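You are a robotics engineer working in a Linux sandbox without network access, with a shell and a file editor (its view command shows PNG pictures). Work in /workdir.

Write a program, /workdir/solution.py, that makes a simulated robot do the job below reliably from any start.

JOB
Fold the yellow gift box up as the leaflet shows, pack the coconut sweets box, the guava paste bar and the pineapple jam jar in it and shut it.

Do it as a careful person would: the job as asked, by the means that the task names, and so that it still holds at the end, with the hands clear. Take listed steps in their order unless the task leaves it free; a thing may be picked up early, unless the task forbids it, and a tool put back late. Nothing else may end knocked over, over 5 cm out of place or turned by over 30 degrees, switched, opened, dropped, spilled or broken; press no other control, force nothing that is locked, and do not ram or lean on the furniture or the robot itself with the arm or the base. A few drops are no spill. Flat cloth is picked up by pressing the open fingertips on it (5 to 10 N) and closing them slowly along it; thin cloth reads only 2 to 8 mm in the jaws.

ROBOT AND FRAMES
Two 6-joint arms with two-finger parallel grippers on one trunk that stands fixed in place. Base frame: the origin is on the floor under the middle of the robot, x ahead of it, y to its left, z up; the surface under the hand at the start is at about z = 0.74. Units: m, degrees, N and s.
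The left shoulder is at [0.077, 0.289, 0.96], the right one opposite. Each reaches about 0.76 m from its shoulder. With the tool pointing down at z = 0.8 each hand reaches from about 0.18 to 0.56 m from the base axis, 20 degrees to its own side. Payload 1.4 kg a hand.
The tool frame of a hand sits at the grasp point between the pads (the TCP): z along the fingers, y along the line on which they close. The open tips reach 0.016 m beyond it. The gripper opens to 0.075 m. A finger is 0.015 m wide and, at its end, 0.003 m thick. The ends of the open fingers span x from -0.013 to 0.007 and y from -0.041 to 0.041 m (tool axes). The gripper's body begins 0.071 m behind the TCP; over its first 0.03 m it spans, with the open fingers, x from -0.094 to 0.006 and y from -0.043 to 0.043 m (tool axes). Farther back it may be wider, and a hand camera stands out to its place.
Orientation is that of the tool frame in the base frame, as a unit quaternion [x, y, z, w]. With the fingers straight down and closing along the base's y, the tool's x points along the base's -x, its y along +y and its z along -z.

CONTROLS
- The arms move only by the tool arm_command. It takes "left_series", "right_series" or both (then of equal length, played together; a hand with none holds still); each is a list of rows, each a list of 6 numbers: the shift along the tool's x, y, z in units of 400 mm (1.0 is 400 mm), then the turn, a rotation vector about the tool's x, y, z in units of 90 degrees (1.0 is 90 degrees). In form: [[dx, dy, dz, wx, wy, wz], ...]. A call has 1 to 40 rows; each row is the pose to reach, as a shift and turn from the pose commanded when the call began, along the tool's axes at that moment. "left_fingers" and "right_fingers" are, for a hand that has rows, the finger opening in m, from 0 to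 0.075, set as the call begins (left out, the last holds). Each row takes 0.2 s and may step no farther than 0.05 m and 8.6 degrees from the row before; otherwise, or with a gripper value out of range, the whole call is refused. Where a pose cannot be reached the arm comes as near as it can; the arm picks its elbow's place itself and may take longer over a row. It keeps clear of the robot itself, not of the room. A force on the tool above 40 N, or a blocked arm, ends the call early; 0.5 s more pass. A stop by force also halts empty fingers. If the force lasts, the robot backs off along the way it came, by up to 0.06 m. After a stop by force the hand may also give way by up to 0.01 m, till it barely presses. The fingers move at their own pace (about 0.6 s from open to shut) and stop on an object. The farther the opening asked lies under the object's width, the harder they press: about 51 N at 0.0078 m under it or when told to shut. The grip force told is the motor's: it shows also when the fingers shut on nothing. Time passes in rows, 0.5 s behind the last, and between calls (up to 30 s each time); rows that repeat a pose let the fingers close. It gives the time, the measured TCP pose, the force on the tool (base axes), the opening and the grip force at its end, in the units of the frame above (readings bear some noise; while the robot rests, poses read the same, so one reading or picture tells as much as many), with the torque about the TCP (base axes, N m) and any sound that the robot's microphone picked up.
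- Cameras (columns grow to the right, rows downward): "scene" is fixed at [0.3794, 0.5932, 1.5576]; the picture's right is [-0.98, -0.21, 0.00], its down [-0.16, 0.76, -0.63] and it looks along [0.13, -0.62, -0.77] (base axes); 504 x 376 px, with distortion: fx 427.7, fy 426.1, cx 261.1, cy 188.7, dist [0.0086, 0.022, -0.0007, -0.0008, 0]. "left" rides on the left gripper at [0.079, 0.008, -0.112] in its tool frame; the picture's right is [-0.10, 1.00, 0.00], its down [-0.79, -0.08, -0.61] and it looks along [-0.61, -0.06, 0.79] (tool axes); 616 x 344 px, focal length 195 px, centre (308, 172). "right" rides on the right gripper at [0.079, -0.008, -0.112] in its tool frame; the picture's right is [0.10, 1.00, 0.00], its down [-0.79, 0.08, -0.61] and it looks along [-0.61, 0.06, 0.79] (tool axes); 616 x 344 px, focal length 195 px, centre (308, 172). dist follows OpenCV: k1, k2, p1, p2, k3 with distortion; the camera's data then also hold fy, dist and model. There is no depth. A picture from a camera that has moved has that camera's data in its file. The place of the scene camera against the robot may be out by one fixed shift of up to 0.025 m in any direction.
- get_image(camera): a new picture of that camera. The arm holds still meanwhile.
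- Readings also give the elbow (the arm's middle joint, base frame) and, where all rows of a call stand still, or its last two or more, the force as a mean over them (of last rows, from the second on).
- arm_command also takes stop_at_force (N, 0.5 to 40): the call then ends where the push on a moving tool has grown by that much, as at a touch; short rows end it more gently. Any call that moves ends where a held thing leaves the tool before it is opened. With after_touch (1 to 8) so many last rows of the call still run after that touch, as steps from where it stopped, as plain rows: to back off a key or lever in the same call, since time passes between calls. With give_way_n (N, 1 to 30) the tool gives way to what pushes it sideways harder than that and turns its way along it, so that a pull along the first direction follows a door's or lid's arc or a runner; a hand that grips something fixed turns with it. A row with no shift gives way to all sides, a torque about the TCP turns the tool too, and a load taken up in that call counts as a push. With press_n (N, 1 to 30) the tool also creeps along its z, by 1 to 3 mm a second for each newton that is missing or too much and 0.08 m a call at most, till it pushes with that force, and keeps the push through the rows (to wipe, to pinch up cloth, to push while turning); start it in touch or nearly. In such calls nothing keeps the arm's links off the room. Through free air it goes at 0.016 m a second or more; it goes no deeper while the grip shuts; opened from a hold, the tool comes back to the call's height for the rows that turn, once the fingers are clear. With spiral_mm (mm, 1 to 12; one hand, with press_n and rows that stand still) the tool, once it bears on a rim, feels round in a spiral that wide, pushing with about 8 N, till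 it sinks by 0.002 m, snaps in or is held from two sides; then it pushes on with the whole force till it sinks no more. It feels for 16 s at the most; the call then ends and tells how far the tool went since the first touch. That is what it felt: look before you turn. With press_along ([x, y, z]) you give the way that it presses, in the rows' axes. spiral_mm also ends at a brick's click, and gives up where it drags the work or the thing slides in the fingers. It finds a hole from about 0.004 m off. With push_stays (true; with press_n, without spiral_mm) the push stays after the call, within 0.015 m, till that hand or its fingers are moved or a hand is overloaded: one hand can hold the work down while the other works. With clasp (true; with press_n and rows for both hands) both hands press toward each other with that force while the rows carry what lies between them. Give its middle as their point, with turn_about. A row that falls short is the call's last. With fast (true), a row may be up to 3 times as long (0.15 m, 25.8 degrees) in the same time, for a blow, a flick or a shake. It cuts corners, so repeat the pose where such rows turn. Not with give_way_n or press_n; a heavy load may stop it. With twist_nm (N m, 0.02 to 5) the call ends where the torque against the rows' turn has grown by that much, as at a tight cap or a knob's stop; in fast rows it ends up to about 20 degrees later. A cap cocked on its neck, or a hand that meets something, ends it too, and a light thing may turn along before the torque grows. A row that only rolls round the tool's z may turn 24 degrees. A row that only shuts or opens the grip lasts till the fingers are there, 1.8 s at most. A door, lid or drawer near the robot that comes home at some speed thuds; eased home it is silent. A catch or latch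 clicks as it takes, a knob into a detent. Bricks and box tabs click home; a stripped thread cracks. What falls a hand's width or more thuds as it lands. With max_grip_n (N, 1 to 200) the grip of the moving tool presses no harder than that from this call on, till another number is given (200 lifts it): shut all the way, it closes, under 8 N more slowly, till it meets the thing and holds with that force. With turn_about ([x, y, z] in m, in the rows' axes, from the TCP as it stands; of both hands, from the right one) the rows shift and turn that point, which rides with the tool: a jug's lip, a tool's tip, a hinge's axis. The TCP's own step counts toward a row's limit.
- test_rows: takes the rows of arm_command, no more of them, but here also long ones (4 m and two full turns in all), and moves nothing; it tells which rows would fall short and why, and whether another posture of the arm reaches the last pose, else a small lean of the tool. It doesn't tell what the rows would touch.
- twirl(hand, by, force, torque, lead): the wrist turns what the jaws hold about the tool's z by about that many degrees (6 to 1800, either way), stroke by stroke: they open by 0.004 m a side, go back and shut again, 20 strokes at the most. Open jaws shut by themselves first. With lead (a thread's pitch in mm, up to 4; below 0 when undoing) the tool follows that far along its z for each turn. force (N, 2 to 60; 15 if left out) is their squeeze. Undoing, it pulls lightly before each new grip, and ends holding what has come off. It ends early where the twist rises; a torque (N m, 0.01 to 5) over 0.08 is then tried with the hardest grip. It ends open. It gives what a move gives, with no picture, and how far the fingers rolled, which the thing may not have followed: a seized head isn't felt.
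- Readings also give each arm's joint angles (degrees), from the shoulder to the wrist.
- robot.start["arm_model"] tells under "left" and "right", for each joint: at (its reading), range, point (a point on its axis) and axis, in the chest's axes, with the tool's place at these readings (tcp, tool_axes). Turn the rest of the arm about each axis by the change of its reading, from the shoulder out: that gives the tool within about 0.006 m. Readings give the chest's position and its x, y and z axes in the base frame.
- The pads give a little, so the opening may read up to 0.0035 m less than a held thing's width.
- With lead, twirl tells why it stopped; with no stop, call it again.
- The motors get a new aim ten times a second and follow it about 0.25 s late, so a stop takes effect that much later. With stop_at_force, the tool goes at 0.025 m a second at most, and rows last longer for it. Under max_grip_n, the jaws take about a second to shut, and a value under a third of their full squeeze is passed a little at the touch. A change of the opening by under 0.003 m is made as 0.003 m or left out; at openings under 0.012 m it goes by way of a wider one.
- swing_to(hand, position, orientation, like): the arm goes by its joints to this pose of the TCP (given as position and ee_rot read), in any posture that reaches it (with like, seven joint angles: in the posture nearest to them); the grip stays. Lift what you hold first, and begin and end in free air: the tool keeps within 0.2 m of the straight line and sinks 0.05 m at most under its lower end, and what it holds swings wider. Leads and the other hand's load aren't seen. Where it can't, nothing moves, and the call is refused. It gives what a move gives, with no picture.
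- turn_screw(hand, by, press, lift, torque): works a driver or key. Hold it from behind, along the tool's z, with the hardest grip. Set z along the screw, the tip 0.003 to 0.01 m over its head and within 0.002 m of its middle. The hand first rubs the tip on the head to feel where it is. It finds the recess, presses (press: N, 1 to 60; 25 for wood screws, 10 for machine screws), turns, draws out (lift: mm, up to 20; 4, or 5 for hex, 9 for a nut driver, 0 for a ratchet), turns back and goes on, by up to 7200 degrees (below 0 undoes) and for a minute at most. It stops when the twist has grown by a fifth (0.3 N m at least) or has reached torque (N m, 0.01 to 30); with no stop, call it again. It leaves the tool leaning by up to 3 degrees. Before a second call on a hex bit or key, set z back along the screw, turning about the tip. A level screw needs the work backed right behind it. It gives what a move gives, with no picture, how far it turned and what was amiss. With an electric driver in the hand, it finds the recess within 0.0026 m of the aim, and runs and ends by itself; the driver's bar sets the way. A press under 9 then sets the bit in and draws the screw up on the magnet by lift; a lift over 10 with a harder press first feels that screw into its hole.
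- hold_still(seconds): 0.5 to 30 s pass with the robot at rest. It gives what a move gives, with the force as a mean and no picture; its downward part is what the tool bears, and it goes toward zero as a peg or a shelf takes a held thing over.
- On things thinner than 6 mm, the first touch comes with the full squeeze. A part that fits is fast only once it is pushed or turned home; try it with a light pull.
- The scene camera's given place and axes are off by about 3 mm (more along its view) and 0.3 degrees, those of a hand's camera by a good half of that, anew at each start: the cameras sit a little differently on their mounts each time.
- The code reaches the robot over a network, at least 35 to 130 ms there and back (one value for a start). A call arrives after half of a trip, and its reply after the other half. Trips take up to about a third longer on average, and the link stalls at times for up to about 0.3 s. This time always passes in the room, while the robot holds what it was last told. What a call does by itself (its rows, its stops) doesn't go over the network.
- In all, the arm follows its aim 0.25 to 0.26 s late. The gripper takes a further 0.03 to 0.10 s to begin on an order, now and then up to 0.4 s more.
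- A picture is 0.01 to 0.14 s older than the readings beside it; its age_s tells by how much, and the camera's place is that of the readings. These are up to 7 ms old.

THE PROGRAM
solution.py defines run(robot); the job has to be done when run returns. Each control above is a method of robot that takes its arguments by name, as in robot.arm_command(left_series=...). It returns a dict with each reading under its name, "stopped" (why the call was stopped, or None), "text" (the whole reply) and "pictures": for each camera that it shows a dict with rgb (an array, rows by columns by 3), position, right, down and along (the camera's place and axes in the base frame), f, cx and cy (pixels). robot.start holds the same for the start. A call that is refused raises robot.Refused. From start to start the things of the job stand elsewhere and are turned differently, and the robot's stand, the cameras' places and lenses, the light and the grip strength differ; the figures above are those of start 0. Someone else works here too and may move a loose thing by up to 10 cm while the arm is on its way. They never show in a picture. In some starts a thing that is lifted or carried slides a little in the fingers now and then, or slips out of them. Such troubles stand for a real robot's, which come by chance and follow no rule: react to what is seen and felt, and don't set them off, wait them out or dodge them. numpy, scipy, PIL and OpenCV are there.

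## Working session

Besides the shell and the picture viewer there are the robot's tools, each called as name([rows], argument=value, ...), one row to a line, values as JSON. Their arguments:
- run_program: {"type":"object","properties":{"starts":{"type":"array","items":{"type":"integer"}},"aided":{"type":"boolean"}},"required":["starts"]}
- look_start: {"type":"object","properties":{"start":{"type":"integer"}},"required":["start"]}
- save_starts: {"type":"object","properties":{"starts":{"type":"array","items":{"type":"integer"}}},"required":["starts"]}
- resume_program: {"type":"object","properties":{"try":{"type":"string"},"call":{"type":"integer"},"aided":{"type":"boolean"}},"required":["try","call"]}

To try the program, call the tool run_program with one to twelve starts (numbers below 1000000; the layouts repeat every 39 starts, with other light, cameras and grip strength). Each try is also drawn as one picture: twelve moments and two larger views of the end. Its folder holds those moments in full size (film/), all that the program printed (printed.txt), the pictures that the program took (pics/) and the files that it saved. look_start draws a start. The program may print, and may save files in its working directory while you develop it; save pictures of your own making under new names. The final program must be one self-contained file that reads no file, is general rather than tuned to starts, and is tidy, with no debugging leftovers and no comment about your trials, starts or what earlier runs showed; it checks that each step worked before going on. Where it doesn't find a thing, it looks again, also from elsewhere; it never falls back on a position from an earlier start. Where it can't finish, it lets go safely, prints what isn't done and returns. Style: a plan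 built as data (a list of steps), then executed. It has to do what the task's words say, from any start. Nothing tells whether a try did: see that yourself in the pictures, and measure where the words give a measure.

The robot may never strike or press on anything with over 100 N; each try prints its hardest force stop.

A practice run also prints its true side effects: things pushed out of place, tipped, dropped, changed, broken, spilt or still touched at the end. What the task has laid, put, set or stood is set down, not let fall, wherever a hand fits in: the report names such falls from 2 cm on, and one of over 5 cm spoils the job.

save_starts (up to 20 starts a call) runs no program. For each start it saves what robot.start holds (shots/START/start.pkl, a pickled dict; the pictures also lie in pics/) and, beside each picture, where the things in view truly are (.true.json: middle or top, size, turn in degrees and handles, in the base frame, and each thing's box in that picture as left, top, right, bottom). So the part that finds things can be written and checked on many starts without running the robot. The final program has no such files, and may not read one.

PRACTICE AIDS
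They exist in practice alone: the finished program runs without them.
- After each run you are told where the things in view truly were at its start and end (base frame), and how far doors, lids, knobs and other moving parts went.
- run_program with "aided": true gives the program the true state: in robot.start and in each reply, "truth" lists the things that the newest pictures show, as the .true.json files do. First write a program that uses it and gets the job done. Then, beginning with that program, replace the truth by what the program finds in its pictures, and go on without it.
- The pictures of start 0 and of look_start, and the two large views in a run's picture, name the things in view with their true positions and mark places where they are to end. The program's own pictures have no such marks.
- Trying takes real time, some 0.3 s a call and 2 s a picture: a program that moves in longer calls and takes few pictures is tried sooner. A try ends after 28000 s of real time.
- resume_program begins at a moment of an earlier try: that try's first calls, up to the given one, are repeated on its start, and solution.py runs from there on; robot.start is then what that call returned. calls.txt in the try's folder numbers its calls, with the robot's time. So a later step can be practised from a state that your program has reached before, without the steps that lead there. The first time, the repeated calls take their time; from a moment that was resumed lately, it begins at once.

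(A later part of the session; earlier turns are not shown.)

```bash
cd /workdir && ls new && wc -l new/* && cat new/e_job.py
```

```text
a_geom.py
b_blank.py
c_see.py
d_arm.py
e_job.py
f_fold.py
g_pack.py
h_shut.py
i_plan.py
z_dev.py
  115 new/a_geom.py
   90 new/b_blank.py
  238 new/c_see.py
  199 new/d_arm.py
  246 new/e_job.py
  268 new/f_fold.py
  100 new/g_pack.py
   73 new/h_shut.py
   64 new/i_plan.py
   84 new/z_dev.py
 1477 total
# ------------------------------------------------------------------ moving, looking and holding

CAMERAS = ("left", "right", "scene")
PARK = {"left": poke((300, 345, 935), 10, -20, 160), "right": poke((330, -230, 930), 15, 20, 200)}

# A pinch on a panel: where the jaws sit on it; their opening; the way in, from far to near, as (farther out, tilt, off, up);
# the least angle at which the panel is taken; the angle at which it is then held; and how hard the hand bears down.
Grip = namedtuple("Grip", "hand panel r along slant camera off opening way_in least angle press", defaults=(0, None, 0))
OVER_WALL = ((38, 0, 0, 28), (36, 0, 3, 0))
OVER_TUCK = ((78, 25, -30, 0), (70, 18, 6, 0), (33, 8, 4, 0))
FRONT = {h: Grip(h, "front", 25, -58 * s, -30 * s, -s, 0, 38, OVER_WALL, 70, 88, 3) for h, s in SIGN.items()}
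TURNING = Grip("left", "front", 24, 25, 0, 1, 0, 38, OVER_WALL, 64)
SIDE = Grip("left", "left outer", 33, 12, 45, 1, -3.5, 30, OVER_WALL, press=7)
LID = {h: Grip(h, "lid", 100, 48 * s, 20 * s, s, 0, 66, OVER_TUCK, press=8) for h, s in SIGN.items()}


class Job:
    """What is known of the box, and the means that all steps share."""

    def __init__(self, robot):
        self.rig = Rig(robot)
        self.box, self.edge = place(450, 100, 0), None
        self.angle = dict.fromkeys(PANELS, 0.0)
        self.loose = set()
        self.grip, self.slack, self.rest = None, np.eye(4), 0.0

    def crease(self, name):
        return self.box @ crease_frame(name, self.angle)

    def move(self, hand, path, opening=None, push=None, **options):
        path = path if isinstance(path, list) else [path]
        self.rig.move({hand: path}, None if opening is None else {hand: opening}, None if push is None else {hand: push}, **options)

    def stay(self, hand, **options):
        self.move(hand, self.rig.arm[hand].goal, **options)

    def travel(self, hand, goal, opening=None):
        self.move(hand, self.rig.arm[hand].route(goal), opening, NO_PUSH, step=40, turn=8, hold=3)

    def park(self, hand):
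        if gap(self.rig.arm[hand].goal, PARK[hand])[0] > 1:
            self.travel(hand, PARK[hand])

    def look(self, *changed):
        """Find the box and its loose creases in new pictures. Changed creases may stand at any angle."""
        self.loose.update(changed)
        views = [self.rig.view(camera) for camera in CAMERAS]
        loose = {name: 12 if name in changed else 5 for name in sorted(self.loose - {self.grip and self.grip.panel})}
        for far in (0, 130):
            box, angle = search_box(views, self.box, self.angle, far, 45) if far else self.box, dict(self.angle)
            if changed:
                box = fit_box(views, box, angle, loose)[0]
            for name in changed:
                angle[name] = scan_crease(views, box, angle, name, np.arange(0, 126, 5.0))
            box, angle, agree, in_sight = fit_box(views, box, angle, loose)
            if agree > max(60, 0.6 * in_sight):
                break
        else:
            raise Trouble("the box can't be made out")
        self.box, self.angle = box, angle
        if self.grip:
            self.slack = inv(self.gripping(self.grip)) @ self.rig.arm[self.grip.hand].goal

    def approach(self, hand, hover, opening):
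        """Go to a pose that depends on the box and look from there, until the box is where it was expected."""
        for _ in range(3):
            goal = hover()
            self.travel(hand, goal, opening)
            self.look()
            if gap(goal, hover())[0] < 20:
                return
        raise Trouble("the box doesn't stay in its place")

    def gripping(self, grip, box=None, angle=None, out=0, tilt=0, off=0, up=0):
        angle = self.angle[grip.panel] if angle is None else angle
        crease = (self.box if box is None else box) @ crease_frame(grip.panel, self.angle)
        return shift(z=up) @ crease @ jaws(angle, grip.r + out, grip.along, grip.slant, grip.camera, grip.off + off, angle + tilt)

    def holding(self, box=None, angle=None):
        """Pose of the holding hand, for the box at a place and the held panel at an angle."""
        return self.gripping(self.grip, box, angle) @ self.slack

    def shut_on_card(self, hand, force=40):
        self.stay(hand, opening=0, hold=4, max_grip_n=force)
        if self.rig.arm[hand].width > 10:
            self.rig.wait(1.5)
        self.check_card(hand)

    def check_card(self, hand):
        if not 1 < self.rig.arm[hand].width < 14:
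            raise Trouble(f"the {hand} hand has no card between its fingers")

    def pinch(self, grip):
        def taken():
            return self.angle[grip.panel] + np.clip(grip.least - self.angle[grip.panel], 0, 0.65 * grip.opening - 10)

        self.approach(grip.hand, lambda: self.gripping(grip, None, taken(), *grip.way_in[0]), grip.opening)
        self.rest, self.angle[grip.panel] = self.angle[grip.panel], taken()
        self.move(grip.hand, [self.gripping(grip, None, None, *offsets) for offsets in grip.way_in[1:]])
        self.move(grip.hand, self.gripping(grip), step=12)
        self.grip, self.slack = grip, np.eye(4)
        self.shut_on_card(grip.hand)

    def bend(self, angle, press=1):
        """Turn the held panel about its crease."""
        angles = np.linspace(self.angle[self.grip.panel], angle, 5)[1:]
        self.move(self.grip.hand, [self.holding(angle=a) for a in angles], push=(0, 0, -press))
        self.angle[self.grip.panel] = angle

    def carry(self, goal):
        """Slide the held box to a place."""
        for _ in range(3):
            if np.all(np.less(gap(self.box, goal), (12, 5))):
                return
            self.park(OTHER[self.grip.hand])
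            self.move(self.grip.hand, [self.holding(between(self.box, goal, s)) for s in (0.25, 0.5, 0.75, 1)], push=NO_PUSH)
            self.check_card(self.grip.hand)
            self.box = goal
            self.look()
        raise Trouble("the box doesn't follow the hand")

    def release(self):
        """Let the held panel spring back, open the hand and take it off."""
        grip = self.grip
        if grip:
            sprung = grip.panel in self.loose
            self.bend(min(self.angle[grip.panel], self.rest + 12 if sprung else 180), 0)
            self.stay(grip.hand, opening=grip.opening, hold=2)
            self.grip = None
            self.move(grip.hand, [self.gripping(grip, None, None, *offsets) for offsets in grip.way_in[::-1]], step=15)
            if sprung:
                self.angle[grip.panel] = self.rest

    def clear(self):
        """Park both hands, the holding one last."""
        if self.grip:
            self.park(OTHER[self.grip.hand])
            self.release()
        for hand in HANDS:
            self.park(hand)

    def hold(self, grip, goal):
        """Hold the box by a grip at a place."""
        if self.grip is not grip:
            self.clear()
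            self.pinch(grip)
        if grip.angle and grip.panel in self.loose:
            self.bend(grip.angle)
        self.carry(goal)
        self.stay(grip.hand, push=(0, 0, -grip.press))

    def withdraw(self):
        """Let go of whatever is held, back both hands off the work and park them."""
        for hand in sorted(HANDS, key=lambda h: bool(self.grip and self.grip.hand == h)):
            arm = self.rig.arm[hand]
            with suppress(Trouble):
                if self.grip and self.grip.hand == hand:
                    self.release()
                elif gap(arm.goal, PARK[hand])[0] > 1:
                    self.stay(hand, opening=max(arm.width + 12, 25) if arm.width > 1 else 0, push=NO_PUSH, hold=3)
                    self.move(hand, shift(z=35) @ arm.goal @ shift(z=-45), step=15)
            with suppress(Trouble):
                self.park(hand)
        self.grip = None


# ------------------------------------------------------------------ measuring the arms

SURVEY = {"left": ((330, 230, 920, 30, -40, 70), (350, 150, 880, 60, 40, 120), (550, 60, 870, 25, 30, -110),
                   (430, 140, 920, 60, -20, -100), (460, 110, 910, 50, -100, 180), (330, 260, 890, 65, -80, -80)),
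          "right": ((380, -20, 890, 65, -30, -170), (360, -70, 900, 60, -40, -50), (480, 100, 920, 25, 50, -30),
                    (400, 70, 870, 70, 30, 160), (410, -130, 890, 60, 80, -70), (440, 80, 930, 50, 110, 150))}
Sight = namedtuple("Sight", "arm q heading view")


def locate_camera(view, blank):
    """The pose of a picture's camera against the flat blank, or None."""
    expected = view.given
    for start in (expected, blank @ inv(search_box([view], blank, {}, 90, 15)) @ expected):
        view.given = start
        _, _, agree, in_sight = fit_box([view], blank, {}, reaches=(30, 24, 16, 16, 10, 6, 4, 3, 3), doubt=(0.01, 0.01))
        if agree > max(60, 0.85 * in_sight):
            return inv(blank) @ view.T
    return None


def fit_arms(job, sights, seen, blank):
    """Set the arms' errors and the blank's place from the cameras' poses against it. Gives the misfit."""
    def misses(x):
        job.rig.arm["left"].errors, job.rig.arm["right"].errors = x[3:].reshape(2, -1) * ERROR_SPREAD
        job.box = place(*(planar(blank) + x[:3] * (12, 12, 0.5)))
        offsets = [arm.mount @ inv(arm.camera(q, heading)) @ job.box @ camera @ inv(arm.mount)
                   for (arm, q, heading, _), camera in zip(sights, seen) if camera is not None]
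        return np.r_[np.ravel([np.r_[D[:3, 3] / 0.001, rotvec(D) / 0.003] for D in offsets]), x]

    return np.std(misses(least_squares(misses, np.zeros(3 + 2 * len(ERROR_SPREAD)), x_scale="jac", ftol=1e-4).x))


def find_blank(job):
    for camera in CAMERAS[::-1]:
        view = job.rig.view(camera, (10, 2))
        blank, _, agree, in_sight = fit_box([view], search_box([view], job.box, {}, 180, 60), {})
        if agree > max(60, 0.85 * in_sight):
            return blank
    raise Trouble("the blank is nowhere to be seen")


def find_table_edge(view):
    """How far ahead (mm) the table begins: the strongest straight step in colour before the robot."""
    xs = np.arange(260, 350)
    pixels = view.project(np.stack(np.meshgrid(xs / 1000, np.arange(-0.4, 0.5, 0.004), [TABLE]), -1)[:, :, 0])[0]
    colours = np.stack([sample(view.rgb[..., k], pixels) for k in range(3)], -1)
    free = np.all(sample(view.bare, pixels, 0), 1)
    if free.sum() < 10:
        raise Trouble("the table's edge is hidden")
    return xs[np.argmax(norm(np.median(colours[free, 4:] - colours[free, :-4], 0), axis=1)) + 2]


def measure_arms(job):
    """Look at the flat blank from many sides, to learn the errors of the joints and the cameras' places."""
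    rig, sights = job.rig, []
    for arm in rig.arm.values():
        arm.errors = np.zeros(len(ERROR_SPREAD))
    rig.move({hand: rig.arm[hand].route(PARK[hand]) for hand in HANDS}, step=40, turn=8, hold=3)
    job.box = blank = find_blank(job)
    for hand, arm in rig.arm.items():
        for station in SURVEY[hand]:
            job.travel(hand, poke(station[:3], *station[3:]), 75)
            sights.append(Sight(arm, arm.q, arm.heading, rig.view(hand, (20, 4))))
        job.park(hand)
    seen = [None] * len(sights)
    for _ in range(3):
        for i, (arm, q, heading, view) in enumerate(sights):
            view.given = arm.camera(q, heading)
            seen[i] = locate_camera(view, job.box) if seen[i] is None else seen[i]
        misfit = fit_arms(job, sights, seen, blank)
    for arm in rig.arm.values():
        arm.goal = arm.pose()
    view = rig.view("scene", (15, 0.3))
    scene = locate_camera(view, job.box)
    if misfit > 2.5 or sum(camera is None for camera in seen) > 2 or scene is None:
        raise Trouble("the views of the blank disagree")
    rig.scene = job.box @ scene
    job.edge = find_table_edge(view)
```

```bash
cd /workdir && cat new/f_fold.py
```

```text
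# ------------------------------------------------------------------ folding the tray

LOCKED = {"front ear": 90, "back ear": 90, "outer": 90, "top": 83, "inner": 97}


def edge_grip(job):
    """The grip that suits the blank's turn for lifting its front wall at the table's edge."""
    yaw = planar(job.box)[2]
    if yaw > 1:
        return Grip("left", "front", 22, 45, np.interp(yaw, (0, 39), (-22, -3)), -1, 0, 56, OVER_WALL, 63)
    return Grip("right", "front", 22, 45, np.interp(yaw, (-25, 0), (20, 30)), 1, 0, 56, OVER_WALL, 63)


def drag_to_edge(job):
    """Draw the blank under two fingertips until its front wall stands out over the table's edge."""
    def at(height):
        spot = 1000 * apply(job.box, (0.03, 0, 0))
        heading = np.degrees(np.arctan2(spot[1] - 300, spot[0] - 60))
        return poke(spot + (0, 0, height), 24, heading, heading + 180)

    def miss():
        x, y, yaw = planar(job.box)
        turned = max(yaw, -18)
        return np.array([job.edge - 17 + np.dot(cs((yaw + turned) / 2), (97.5, -45)) - x, np.clip(y, 105, 150) - y, turned - yaw])

    gain = 1.2
    for _ in range(7):
        if np.all(np.abs(miss()) < (9, 25, 14)):
            return
        job.approach("left", lambda: at(60), 74)
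        before, stroke = planar(job.box), miss() * min(gain, 130 / norm(miss()))
        path = [place(*(before + stroke * s)) @ inv(job.box) @ at(3) for s in (0.5, 1)]
        job.move("left", at(18), hold=2)
        job.move("left", at(3), step=6)
        job.stay("left", push=np.r_[unit(stroke[:2]), -6])
        job.move("left", path, push=np.r_[2.5 * unit(stroke[:2]), -6], step=15)
        job.move("left", [path[-1], shift(z=57) @ path[-1]], push=NO_PUSH, hold=3)
        job.box = place(*(before + 0.7 * stroke))
        job.look()
        gain = np.clip(norm(stroke[:2]) / (norm((planar(job.box) - before)[:2]) + 1), 1, 1.7)
    raise Trouble("the blank doesn't follow the fingers")


def start_front(job):
    """Squeeze the front wall from its free edge against the base, and roll the hand so that the wall rises."""
    drag_to_edge(job)
    grip = edge_grip(job)
    hand, arm = grip.hand, job.rig.arm[grip.hand]

    def at(r, height, roll, opening):
        tilt = 66 + min(job.angle["front"], 10) + roll
        return job.crease("front") @ jaws(0, r, grip.along, grip.slant, grip.camera, -height, tilt, -grip.camera * opening / 2)

    job.park(OTHER[hand])
    job.approach(hand, lambda: at(-7, 65, 8, 75), 75)
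    job.move(hand, at(-7, 18, 0, 75), hold=3)
    job.move(hand, at(-7, 2, 0, 75), step=6)
    job.stay(hand, push=(0, 0, -13), hold=2)
    job.stay(hand, opening=0, hold=8, max_grip_n=8)
    job.loose.add("front")
    for r, roll in ((-7, 15), (-6, 30), (-4, 48), (-3, 66)):
        if not 38 < arm.width < 66:
            raise Trouble("the front wall's edge is not between the fingers")
        job.move(hand, at(r, 2, roll, arm.width), turn=3, hold=0)
    job.rig.wait(4)
    job.stay(hand, opening=75, hold=3)
    job.move(hand, at(-3, 30, 50, 75), push=NO_PUSH, hold=0)
    job.move(hand, job.gripping(grip, None, grip.least, *grip.way_in[0]), hold=3)
    job.look("front")


def raise_front(job):
    """Pinch the front wall and bend it well past upright."""
    job.pinch(edge_grip(job))
    job.bend(100, 2)
    job.rig.wait(8)
    job.rest = 52
    job.bend(72)
    job.look()
    job.carry(place(420, 170, -15))
    job.release()
    job.look("front")


def raise_back(job):
    """Pin the base with one hand, and push the back wall over with the other, so far that it springs back to upright."""
    def finger(at, lean=55):
        return job.crease("back") @ poke(at, lean, 180, -90)

    def pin(height):
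        return job.box @ poke((-20, 0, height), 40, 0, -90)

    def push_over(angle, lean, force, slope):
        job.move("right", finger(polar(63, angle, 0, 3), lean), push=job.crease("back")[:3, :3] @ way(slope) * force, step=8, hold=0)

    job.approach("right", lambda: finger((230, 0, 70)), 0)
    start = job.angle["back"]
    if start < 8:
        job.move("left", shift(z=42) @ job.holding(angle=job.rest - 22))
        job.move("right", finger((220, 0, 14)), hold=2)
        job.move("right", finger((190, 0, 6)), step=12)
        job.move("left", job.holding(angle=job.rest - 4), step=10)
        job.angle["front"] = job.rest - 4
    job.release()
    job.move("left", pin(85), opening=0)
    job.move("left", pin(25), hold=2)
    job.move("left", pin(3), step=8)
    job.stay("left", push=(0, 0, -12))
    if start < 52:
        lifting = {15: finger(polar(200, 15) + (-16, 0, -19)), 30: finger(polar(200, 30) + (-16, 0, -19)),
                   45: finger(polar(175, 45)), **{a: finger(polar(171, a), 62) for a in (60, 75, 90, 105, 118)}}
        job.move("right", [finger((225, 0, 20))] * (start >= 8) + [T for a, T in lifting.items() if a > start - 8], step=20)
        job.rig.wait(5)
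        job.move("right", [finger(polar(173, a), 62) for a in (100, 85, 70, 50)], step=20, hold=0)
        job.angle["back"] = 58
    job.move("right", finger(polar(150, 35), 66), step=20, hold=3)
    job.look("back")
    job.move("right", finger(polar(63, 54, 0, 10), 66), step=20)
    for angle, force, slope in ((75, 2, 165), (95, 2.4, 185), (115, 2.8, 205), (132, 3.2, 222), (140, 4.5, 244)):
        push_over(angle, np.clip(180 - angle, 50, 66), force, slope)
    job.move("left", [pin(3), pin(3) @ shift(z=-65), job.box @ poke((-120, 0, 72), 33, 0, -90), job.box @ poke((-175, 0, 75), 18, 0, -90)],
             push=NO_PUSH, step=15)
    for angle, force, slope in ((146, 8, 250), (151, 13.5, 252)):
        push_over(angle, 48, force, slope)
    job.rig.wait(20)
    push_over(140, 50, 3, 244)
    job.move("right", [finger(polar(63, a, 0, 8), 60) for a in (125, 105, 75)], push=NO_PUSH)
    job.move("right", [finger((75, 0, 80), 60), finger((130, 0, 130), 45)])
    job.angle["back"] = 88
    job.loose.add("lid")
    job.look("back")


def fold_flap(job, name):
    """Sweep an ear or a wing round with the fingertips, so far that it springs back to square."""
    side, kind = name.split(" ", 1)
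    s = SIGN[side]
    u, r, force, first, last = {"front ear": (-78.5, 36, 0, (44, 95, 100), (42, 105, 100)),
                                "back ear": (78.5, 36, 0, (53, 78, 135), (52, 55, 105)),
                                "wing": (169.5, 30, 3.4, (60, 85, 100), (62, 55, 70))}[kind]

    def at(angle, r=r, off=4, up=0):
        point = 1000 * apply(crease_frame(name, job.angle), polar(r, angle, -s * u, off) / 1000) + (0, 0, up)
        lean, heading, camera = (np.interp(angle, (30, 130), pair) for pair in zip(first, last))
        return job.box @ poke(point, lean, -s * heading, s * camera)

    job.approach(side, lambda: at(0, 88, 15, 30 if force else 70), 0)
    job.move(side, at(0, 75, 28, 10), hold=0)
    job.move(side, [at(0, r + 4, 28), at(0, r + 2, 10)], step=12)
    for angles in np.array_split(np.linspace(10, 158, 12), 3):
        push = job.crease(name)[:3, :3] @ way(angles[-1] + 90) * force * (0.45 + angles[-1] / 280)
        job.move(side, [at(a) for a in angles], step=12, push=push, hold=0)
    job.rig.wait(5)
    job.move(side, [at(a) for a in (138, 118, 98, 78)] + [at(78, off=25), at(78, off=55, up=30 if force else 50)], step=15, push=NO_PUSH)
    job.angle[name] = 88
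    job.look(name)
    job.loose.discard(name)


def at_side(job, side, point, lean, opening=0):
    """Hand pose at a side wall: the inner fingertip at a point (outward of the crease, and up), leaning outward."""
    s = SIGN[side]
    R = rot("x", -s * lean) @ rot("y", -24)
    return job.box @ aim((-15, s * (98.2 + point[0]), point[1]), R @ (0, 0, -1), R @ (-1, 0, 0), -s * opening / 2)


def on_inner_wall(outer, rolled, r, off=1.5):
    """Point on the inner half of a side wall, as the outer half rises and the inner one rolls over."""
    turns = np.array([cs(outer), cs(outer + rolled / 2), cs(outer + rolled), cs(outer + rolled - 90)])
    return (0, CARD / 2) + np.array([51.1, 6.9, r, off]) @ turns


def raise_side(job, side):
    """Tilt the box so that the fingertips get under a side wall, and push that wall upright."""
    s, holder = SIGN[side], OTHER[side]
    far_edge = job.box @ shift(y=-200 * s)
    tilted = shift(z=6) @ far_edge @ pose(R=rot("x", 7 * s)) @ inv(far_edge) @ job.box
    job.approach(side, lambda: at_side(job, side, (135, 70), 45), 0)
    job.move(holder, job.holding(tilted, job.rest - 10 if "front" in job.loose else None), push=NO_PUSH)
    job.move(side, at_side(job, side, (125, 12), 45), hold=2)
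    job.move(side, at_side(job, side, (92, 6), 45), step=12)
    job.move(holder, job.holding(), step=10, push=(0, 0, -3))
    points = [108 * np.array(cs(a)) - (15, 18) for a in (20, 35)] + [on_inner_wall(a, 12, 26, 3.5) for a in (45, 60, 75, 90)]
    job.move(side, [at_side(job, side, point, 45) for point in points], step=15)
    job.move(side, [at_side(job, side, on_inner_wall(a, 5, 26, off), 45) for a, off in ((70, 4), (50, 6), (40, 25))], step=20)
    job.angle[side + " outer"] = 45
    job.look(side + " outer")


def square_back(job, side):
    """Nudge the back wall upright by the lid's wing, so that its ear lies low enough for the side wall to roll over."""
    s = SIGN[side]

    def at(u, v=108):
        return job.box @ poke((u, s * v, 110), 50, -s * 80, s * 130)

    behind = 80 + 110 / np.tan(np.radians(job.angle["back"]))
    job.move(side, [at(30, 205), at(behind, 175), at(behind)], opening=0)
    job.move(side, at(42), step=12)
    job.move(side, [at(85), at(90, 190), at(20, 215)], step=15)
    job.angle["back"] = 88


def start_roll(job, side):
    """Push a straight side wall upright and bend its inner half over, spreading the fingers meanwhile."""
    outer = min(job.angle[side + " outer"], 48)
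    job.approach(side, lambda: at_side(job, side, on_inner_wall(outer, 0, 45, 30), 45), 0)
    job.move(side, [at_side(job, side, on_inner_wall(a, 8, 25, off), 45) for a, off in ((outer, 10), (max(outer, 60), 3.5))], step=15)
    for outer, rolled, opening, force in ((75, 10, 12, 1.5), (90, 15, 24, 2), (90, 40, 36, 2.5), (90, 65, 46, 3)):
        across, down = force * np.array(cs(outer + rolled - 90))
        job.move(side, at_side(job, side, on_inner_wall(outer, rolled, 24, 2), 45, opening), opening,
                 job.box[:3, :3] @ (0, -SIGN[side] * across, -down), step=12, hold=0)
    job.angle.update({side + " outer": 90, side + " top": 55, side + " inner": 60})


def roll_side(job, side):
    """Roll the inner half of a side wall over the ears, shutting the hand like a book."""
    clicks = job.rig.clicks
    if "back" in job.loose:
        square_back(job, side)
    if job.angle[side + " inner"] > 30:
        job.approach(side, lambda: at_side(job, side, (20, 110), 45, 70), 70)
        job.move(side, [at_side(job, side, point, 45, 70) for point in ((5, 66), (-20, 64), (-44, 68))], step=12)
    else:
        start_roll(job, side)
    for rolled, r, low, force in ((90, 24, 22, 4), (110, 25, 20, 5), (125, 27, 18, 5), (140, 29, 16, 6), (155, 32, 14, 6)):
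        tip = on_inner_wall(90, rolled, r)
        span = np.array([2.5, low]) - tip
        lean = min(45, np.degrees(np.arctan2(-span[1], span[0])))
        job.move(side, at_side(job, side, tip, lean, norm(span)), norm(span), (0, 0, -force), step=8, max_grip_n=25)
    for _ in range(3):
        job.move(side, at_side(job, side, (-3.5, 5), 0), push=(0, 0, -6), step=6)
        job.stay(side, opening=0, hold=2, max_grip_n=15)
        job.move(side, at_side(job, side, (-3.5, 11), 0), push=NO_PUSH, hold=4, max_grip_n=60)
        for force in (12, 7, 4):
            job.move(side, at_side(job, side, (-3.5, 4), 0), push=(0, 0, -13), hold=2, max_grip_n=force)
        if job.rig.clicks > clicks:
            break
        job.stay(side, opening=18, push=(0, 0, -3), hold=2)
        job.stay(side, opening=0, hold=5, max_grip_n=4)
        if job.rig.arm[side].width < 11.5:
            break
    job.stay(side, push=NO_PUSH)
    job.stay(side, opening=28, hold=2)
    job.move(side, [at_side(job, side, (-3.5, 40), 0), at_side(job, side, (-3.5, 72), 22)], step=15)


def lock_side(job, side):
    """Roll a side wall over and, if need be, press on its top until the tabs click into their slots."""
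    clicks, parts = job.rig.clicks, {f"{side} {part}": angle for part, angle in LOCKED.items()}
    roll_side(job, side)
    job.angle.update(parts)
    for force in (7, 11, None):
        job.travel(side, at_side(job, side, (-10, 85), 45), 0)
        job.look(side + " outer")
        if job.angle[side + " outer"] < 72:
            job.angle.update({side + " top": 55, side + " inner": 60})
            raise Trouble("the wall sprang back")
        if job.rig.clicks > clicks:
            break
        if force is None:
            raise Trouble("the tabs did not click")
        job.move(side, at_side(job, side, (-15, 58), 45))
        job.move(side, at_side(job, side, (-15, 45), 45), push=job.box[:3, :3] @ (0, SIGN[side] * 1.5, -force), step=4, hold=4)
    job.angle.update(parts, front=89, back=89)
    job.loose -= {"front", "back", *parts}
```

```bash
cd /workdir && cat new/a_geom.py new/b_blank.py new/d_arm.py
```

```text
"""Folds a flat gift box with two arms, packs three sweets in it and shuts it.

Poses are 4 x 4 matrices in the base frame, in metres. The box's own frame has u toward the lid, v to its left
and z up; places on the box are written in millimetres and all angles in degrees.
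"""
from collections import namedtuple
from contextlib import suppress

import cv2
import numpy as np
from numpy.linalg import inv, norm
from scipy.ndimage import map_coordinates
from scipy.optimize import least_squares
from scipy.spatial.transform import Rotation

HANDS = ("left", "right")
OTHER = {"left": "right", "right": "left"}
SIGN = {"left": 1, "right": -1}
TABLE = 0.74


class Trouble(Exception):
    """A step can't be carried on as it was begun."""


# ------------------------------------------------------------------ geometry

def unit(v):
    v = np.asarray(v, float)
    return v / (norm(v, axis=-1, keepdims=True) + 1e-12)


def cs(degrees):
    return np.cos(np.radians(degrees)), np.sin(np.radians(degrees))


def way(degrees):
    """Direction in a frame's x-z plane."""
    return np.insert(cs(degrees), 1, 0)


def spin(vector):
    return cv2.Rodrigues(np.array(vector, float))[0]


def rot(axis, degrees):
    axis = np.eye(3)["xyz".index(axis)] if isinstance(axis, str) else axis
    return spin(np.radians(degrees) * unit(axis))


def rotvec(R):
    return Rotation.from_matrix(R[:3, :3]).as_rotvec()


def pose(position=(0, 0, 0), R=np.eye(3)):
    T = np.eye(4)
    T[:3, :3], T[:3, 3] = R, position
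    return T


def shift(x=0, y=0, z=0):
    return pose(np.array([x, y, z]) / 1000)


def twist(x):
    return pose(x[:3], spin(x[3:6]))


def apply(T, points):
    return np.asarray(points) @ T[:3, :3].T + T[:3, 3]


def between(A, B, s):
    return pose(A[:3, 3] + s * (B[:3, 3] - A[:3, 3]), A[:3, :3] @ spin(s * rotvec(A[:3, :3].T @ B[:3, :3])))


def gap(A, B):
    """Distance (mm) and turn between two poses."""
    return 1000 * norm(A[:3, 3] - B[:3, 3]), np.degrees(norm(rotvec(A[:3, :3].T @ B[:3, :3])))


def place(x, y, yaw):
    """Pose of something that lies on the table."""
    return pose((x / 1000, y / 1000, TABLE), rot("z", yaw))


def planar(T):
    return np.array([1000 * T[0, 3], 1000 * T[1, 3], np.degrees(np.arctan2(T[1, 0], T[0, 0]))])


def aim(at, fingers, camera, side=0.0):
    """Hand pose with the fingertips at a place (mm). With side, it is the tip that lies so far along the tool's y."""
    z = unit(fingers)
    y = unit(np.cross(z, camera))
    R = np.stack([np.cross(y, z), y, z], 1)
    return pose((np.array(at) - R @ (0, side, 16)) / 1000, R)


def poke(at, lean, heading, camera):
    """Hand pose with the fingers leaning toward one heading and the camera standing out toward another."""
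    R = rot("z", heading) @ rot("y", -lean)
    return aim(at, R @ (0, 0, -1), R @ rot("z", camera - heading) @ (1, 0, 0))


def polar(r, angle, along=0.0, off=0.0):
    """Point in a crease's frame, on a flap that stands at an angle; off is toward the flap's outer face."""
    return r * way(angle) + off * way(angle - 90) + (0, along, 0)


def jaws(angle, r, along, slant=0.0, camera=1, off=0.0, tilt=None, side=0.0):
    """Hand pose in a crease's frame: the fingers lie in the flap's plane, or at tilt, and point at the crease."""
    R = rot("y", -(angle if tilt is None else tilt)) @ rot("z", slant)
    return aim(polar(r, angle, along, off), R @ (-1, 0, 0), R @ (0, camera, 0), side)


# ------------------------------------------------------------------ the blank

CARD = 2.7
Panel = namedtuple("Panel", "parent crease outward outline")


def cut_blank():
    """Every panel with its parent, a point on its crease, the way from there into it, and its outline."""
    def both_halves(half):
        return half + [(u, -v) for u, v in half[::-1]]

    def arc(u, v, r, first, last, count):
        return [(u + r * cs(a)[0], v + r * cs(a)[1]) for a in np.linspace(first, last, count)]

    ear = [(60, 95), (104.5, 95), (103.5, 122), (91, 147), (63, 147), (60, 143.5)]
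    inner = [(54, 156.2), (51, 206), (39.5, 206), (39, 209), (20, 209), (19.5, 206)]
    wing = [(109, 87.3), (208, 87.3), (194.5, 129.5), (156, 129.5), (135, 117), (119, 104), (111, 94)]
    panels = {
        "base": Panel(None, None, None, both_halves([(-56.5, 98.2), (56.5, 98.2)])),
        "front": Panel("base", (-56.5, 0), (-1, 0), both_halves([(-56.5, 95), (-107, 95)] + arc(-107, 0, 11, 90, 15, 4))),
        "back": Panel("base", (56.5, 0), (1, 0), both_halves([(56.5, 95), (107.5, 95)])),
        "lid": Panel("back", (107.5, 0), (1, 0), both_halves([(107.5, 87.3), (216, 87.3)])),
        "tuck": Panel("lid", (216, 0), (1, 0), both_halves([(216, 82.5)] + arc(238.5, 60.5, 22, 90, 0, 5))),
    }
    for side, s in SIGN.items():
        for name, parent, v, outline in (
                ("front ear", "front", 95, [(-u, v) for u, v in ear]),
                ("back ear", "back", 95, ear),
                ("outer", "base", 98.2, [(-57, 98.2), (57, 98.2), (57, 149.3), (-57, 149.3)]),
                ("top", side + " outer", 149.3, [(-54, 149.3), (54, 149.3), (54, 156.2), (-54, 156.2)]),
                ("inner", side + " top", 156.2, inner + [(-u, v) for u, v in inner[::-1]]),
                ("wing", "lid", 87.3, wing)):
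            panels[f"{side} {name}"] = Panel(parent, (0, s * v), (0, s), [(u, s * v) for u, v in outline])
    return panels


PANELS = cut_blank()


def panel_poses(angle):
    """How each panel has moved from where it lay in the flat blank."""
    poses = {"base": np.eye(4)}
    for name, panel in list(PANELS.items())[1:]:
        pivot = np.array([*panel.crease, CARD / 2]) / 1000
        R = rot((panel.outward[1], -panel.outward[0], 0), angle.get(name, 0))
        poses[name] = poses[panel.parent] @ pose(pivot - R @ pivot, R)
    return poses


def crease_frame(name, angle):
    """Frame of a panel's crease in the box: x where the panel would lie unfolded, y along the crease."""
    panel = PANELS[name]
    heading = np.degrees(np.arctan2(panel.outward[1], panel.outward[0]))
    return panel_poses(angle)[panel.parent] @ shift(*panel.crease, CARD / 2) @ pose(R=rot("z", heading))


def carried_by(name, parent):
    return name is not None and (name == parent or carried_by(PANELS[name].parent, parent))


def rim_points(outline, spacing=5):
    """Points (m) along a panel's outline on its lower face, and the outline's direction there."""
    points, tangents = [], []
    for a, b in zip(np.array(outline), np.roll(outline, -1, 0)):
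        count = max(1, round(norm(b - a) / spacing))
        points += [(*(a + (b - a) * (k + 0.5) / count), 0) for k in range(count)]
        tangents += [(*unit(b - a), 0)] * count
    return np.array(points) / 1000, np.array(tangents)


def face_points(outline, spacing=14):
    """Points (m) spread evenly over a panel."""
    grid = np.mgrid[-280:281:spacing, -280:281:spacing].reshape(2, -1).T + 0.5
    inside = [(u, v, CARD / 2) for u, v in grid if cv2.pointPolygonTest(np.float32(outline), (u, v), False) > 0]
    return np.reshape(inside, (-1, 3)) / 1000


FACES = {name: face_points(panel.outline) for name, panel in PANELS.items()}
RIMS = {name: rim_points(panel.outline) for name, panel in PANELS.items()}
RIM_PANEL = np.concatenate([[name] * len(rim[0]) for name, rim in RIMS.items()])


def rims(box, angle):
    """The rim points of all panels in the base frame: on the lower and upper faces, and their directions."""
    poses = [(box @ T, RIMS[name]) for name, T in panel_poses(angle).items()]
    lower = np.concatenate([apply(T, rim[0]) for T, rim in poses])
    upper = np.concatenate([apply(T, rim[0] + (0, 0, CARD / 1000)) for T, rim in poses])
    return lower, upper, np.concatenate([rim[1] @ T[:3, :3].T for T, rim in poses])


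# ------------------------------------------------------------------ the arms

JOINTS = [0, 1, 3, 4, 5, 6]
FRICTION = np.radians([0.31, 1.2, 0.85, 0.70, 0.74, 0.68])
STIFFNESS = np.array([80.0, 80.0, 80.0, 11.0, 10.0, 10.0])
PLAY = np.radians([0.18, 0.0, 0.0, 0.0, 0.06, 0.08])
ERROR_SPREAD = np.r_[np.radians([0.7, 1, 1, 2, 2, 2, 0.7, 0.5]), [0.002] * 3, [0.003] * 3, [0.004] * 3]
TIP = np.array([0.0, 0.0, 0.016])
NO_PUSH = (0, 0, 0)
CUBE = np.array([(x, y, z) for x in (-1, 1) for y in (-1, 1) for z in (-1, 1)])
FINGER = np.array([(x, y, z) for z, back, thick in ((17, -7, 4), (-52, -80, 24)) for x in (back, 8) for y in (-2, thick)])


class Arm:
    """One arm's kinematics, with the errors of its joints, its camera's mount and its shoulder's place."""

    def __init__(self, start, hand):
        model = start["arm_model"][hand]
        chest = pose(start["chest position"], np.array(start["chest axes"]).T)
        self.hand = hand
        self.q0 = np.radians(model["at"])[JOINTS]
        self.limits = np.radians(model["range"])[JOINTS]
        self.points = apply(chest, np.array(model["point"])[JOINTS])
        self.axes = unit(np.array(model["axis"])[JOINTS] @ chest[:3, :3].T)
        self.home = chest @ pose(model["tcp"], Rotation.from_matrix(np.array(model["tool_axes"]).T).as_matrix())
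        self.errors, self.heading, self.push = np.zeros(len(ERROR_SPREAD)), np.zeros(6), np.zeros(3)
        self.read(start)
        self.command, self.goal = self.chain(self.q)[0], self.pose()
        self.mount = inv(self.command) @ camera_pose(start["pictures"][hand])

    def chain(self, q):
        """The tool's pose, and each joint's place and axis."""
        R, t = np.eye(3), np.zeros(3)
        points, axes = np.empty((6, 3)), np.empty((6, 3))
        for i in range(6):
            points[i], axes[i] = R @ self.points[i] + t, R @ self.axes[i]
            R = R @ spin(self.axes[i] * (q[i] - self.q0[i]))
            t = points[i] - R @ self.points[i]
        return pose(t, R) @ self.home, points, axes

    def solve(self, goal, q):
        """Joint angles for a pose, and how many degrees they keep from their limits (negative: out of reach)."""
        q = np.array(q, float)
        for _ in range(40):
            T, points, axes = self.chain(q)
            miss = np.r_[goal[:3, 3] - T[:3, 3], rotvec(goal[:3, :3] @ T[:3, :3].T)]
            if np.abs(miss).max() < 3e-5:
                q = (q - self.limits.mean(1) + np.pi) % (2 * np.pi) - np.pi + self.limits.mean(1)
                return q, self.leeway(q)
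            J = np.vstack([np.cross(axes, T[:3, 3] - points).T, axes.T])
            dq = np.linalg.solve(J.T @ J + 1e-5 * np.eye(6), J.T @ miss)
            q += dq * min(1.0, 0.3 / np.abs(dq).max())
        return q, -180

    def leeway(self, q):
        return np.degrees(min(*(q - self.limits[:, 0]), *(self.limits[:, 1] - q), q[2] - np.radians(12)))

    def read(self, reply):
        T = pose(reply[self.hand + "_position"], Rotation.from_quat(reply[self.hand + "_ee_rot"]).as_matrix())
        self.q = self.solve(T, np.radians(reply[self.hand + "_joint angles"])[JOINTS])[0]
        self.width = 1000 * reply[self.hand + "_gripper_width"]

    def bias(self, q, heading):
        """How far the links stand from the motors' readings: offsets, play and the wrist's sag."""
        T, points, axes = self.chain(q)
        load = np.sum(np.cross(apply(T, (-0.04, 0, -0.1)) - points[3:5], (0, 0, -9.0)) * axes[3:5], axis=1)
        return self.errors[:6] - PLAY * heading + np.r_[0, 0, 0, (self.errors[6:8] + (0.008, 0)) * load, 0]

    def links(self):
        return self.q + self.bias(self.q, self.heading)

    def pose(self, links=None):
        """The tool's true pose."""
        return pose(self.errors[14:]) @ self.chain(self.links() if links is None else links)[0]

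    def reach(self, goal, links):
        """The links' angles for a true pose, and their leeway."""
        return self.solve(pose(-self.errors[14:]) @ goal, links)

    def camera(self, q, heading):
        return self.pose(q + self.bias(q, heading)) @ self.mount @ twist(self.errors[8:14])

    def hulls(self):
        """Sets of points whose convex hulls cover the arm."""
        T = self.pose()
        joints = [*self.chain(self.links())[1][1:], apply(T, (-0.044, 0, -0.11))]
        links = [np.r_[a + 0.04 * CUBE, b + 0.04 * CUBE] for a, b in zip(joints, joints[1:])]
        hand = [(FINGER + (0, self.width / 2, 0)) * (1, s, 1) for s in (1, -1)] + [CUBE * (53, 44, 16) - (46, 0, 70)]
        return links + [apply(T, part / 1000) for part in hand]

    def commands(self, goals, pushes):
        """Commanded poses that make the tool follow true poses, and push, despite the joints' friction and give."""
        q, heading, links, commands = self.q.copy(), self.heading.copy(), self.links(), []
        for goal, push in zip(goals, pushes):
            links, leeway = self.reach(goal, links)
            wanted = links - self.bias(links - self.errors[:6], heading)
            moving = np.abs(wanted - q) > np.radians(0.1)
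            heading, q = np.where(moving, np.sign(wanted - q), heading), np.where(moving, wanted, q)
            _, points, axes = self.chain(q)
            target = q + FRICTION * heading + np.sum(np.cross(apply(goal, TIP) - points, push) * axes, axis=1) / STIFFNESS
            if leeway < -90 or self.leeway(target) < -4:
                raise Trouble(f"the {self.hand} arm can't reach {np.round(goal[:3, 3], 3)} {np.degrees(target).round()}")
            commands.append(self.chain(np.clip(target, self.limits[:, 0] + 0.01, self.limits[:, 1] - 0.01))[0])
        return commands, heading

    def route(self, goal):
        """Poses that lead to a goal with all joints turning evenly."""
        links = self.reach(self.goal, self.links())[0]
        end = max((self.reach(goal, q) for q in (links, self.q0)), key=lambda found: found[1])[0]
        return [self.pose(links + s * (end - links)) for s in np.linspace(0, 1, 7)[1:-1]] + [goal]


def in_step(paths, step, turn):
    """Cut the hands' paths, which have equally many poses, into steps of limited length (mm) and turn."""
    cut = {hand: [] for hand in paths}
    for i in range(1, min(map(len, paths.values()))):
        count = int(np.max([np.divide(gap(*path[i - 1:i + 1]), (step, turn)) for path in paths.values()])) + 1
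        for hand, path in paths.items():
            cut[hand] += [between(path[i - 1], path[i], (k + 1) / count) for k in range(count)]
    return cut


class Rig:
    """Both arms, the cameras and the link to the robot."""

    def __init__(self, robot):
        self.robot, self.reply, self.clicks = robot, robot.start, 0
        self.arm = {hand: Arm(robot.start, hand) for hand in HANDS}
        self.scene = camera_pose(robot.start["pictures"]["scene"])

    def call(self, control, **arguments):
        try:
            self.reply = getattr(self.robot, control)(**arguments)
        except self.robot.Refused as refusal:
            raise Trouble(f"the robot refused: {refusal}") from None
        self.clicks += self.reply["text"].count("click")
        for arm in self.arm.values():
            arm.read(self.reply)

    def wait(self, seconds):
        self.call("hold_still", seconds=seconds)

    def view(self, camera, doubt=(1.5, 0.25)):
        picture = self.robot.get_image(camera=camera)["pictures"][camera]
        arm = self.arm.get(camera)
        T = arm.camera(arm.q, arm.heading) if arm else self.scene
        hulls = [hull for other in self.arm.values() for hull in other.hulls()[5 * (other is arm):]]
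        return View(picture, T, doubt, hulls)

    def move(self, paths, openings=None, pushes=None, step=25, turn=5, hold=1, load=0, **options):
        """Take the hands through true poses together, setting their openings (mm) and pushes (N) on the way.

        Load is the least opening at which a carried thing counts as still held."""
        count = max(map(len, paths.values()))
        goals = in_step({h: [self.arm[h].goal] + p + p[-1:] * (count - len(p)) for h, p in paths.items()}, step, turn)
        pushes = {hand: np.array((pushes or {}).get(hand, self.arm[hand].push), float) for hand in paths}
        options.update({hand + "_fingers": float(np.clip(mm, 0, 75)) / 1000 for hand, mm in (openings or {}).items()})
        for _ in range(4):
            if self.follow(goals, pushes, hold, options):
                return
            stopped = self.reply["stopped"] or "out of reach"
            self.resync(paths)
            if "left the tool" not in stopped or any(self.arm[hand].width < load - 1 for hand in paths):
                break
            misses = [[gap(self.arm[hand].goal, T) for T in path] for hand, path in goals.items()]
            goals = {hand: path[np.argmin(np.sum(misses, (0, 2))):] for hand, path in goals.items()}
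        raise Trouble(f"the move was stopped: {stopped}")

    def follow(self, goals, pushes, hold, options):
        plans = {h: self.arm[h].commands(p, np.linspace(self.arm[h].push, pushes[h], len(p) + 1)[1:]) for h, p in goals.items()}
        rows = in_step({hand: [self.arm[hand].command] + plan[0] + plan[0][-1:] * hold for hand, plan in plans.items()}, 48, 8.3)
        for hand in goals:
            arm = self.arm[hand]
            arm.goal, arm.heading, arm.push = goals[hand][-1], plans[hand][1], pushes[hand]
        while all(rows.values()):
            steps = {hand: [inv(self.arm[hand].command) @ T for T in part[:40]] for hand, part in rows.items()}
            count = min(next((i for i, D in enumerate(part) if norm(rotvec(D)) > 2.7), len(part)) for part in steps.values())
            series = {hand + "_series": [np.r_[D[:3, 3] / 0.4, rotvec(D) / (np.pi / 2)].tolist() for D in part[:count]]
                      for hand, part in steps.items()}
            self.call("arm_command", **series, **options)
            if self.reply["stopped"] or "out of reach" in self.reply["text"]:
                return False
            for hand, part in rows.items():
                self.arm[hand].command, rows[hand] = part[count - 1], part[count:]
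        return True

    def resync(self, moved):
        """Rows count from the commanded poses, which a stop leaves uncertain: set them to where the hands are."""
        for hand, arm in self.arm.items():
            arm.command, arm.push, now = arm.chain(arm.q)[0], np.zeros(3), self.reply
            if hand in moved:
                try:
                    self.call("swing_to", hand=hand, position=now[hand + "_position"], orientation=now[hand + "_ee_rot"],
                              like=now[hand + "_joint angles"])
                except Trouble:
                    pass
                arm.goal = arm.pose()
```

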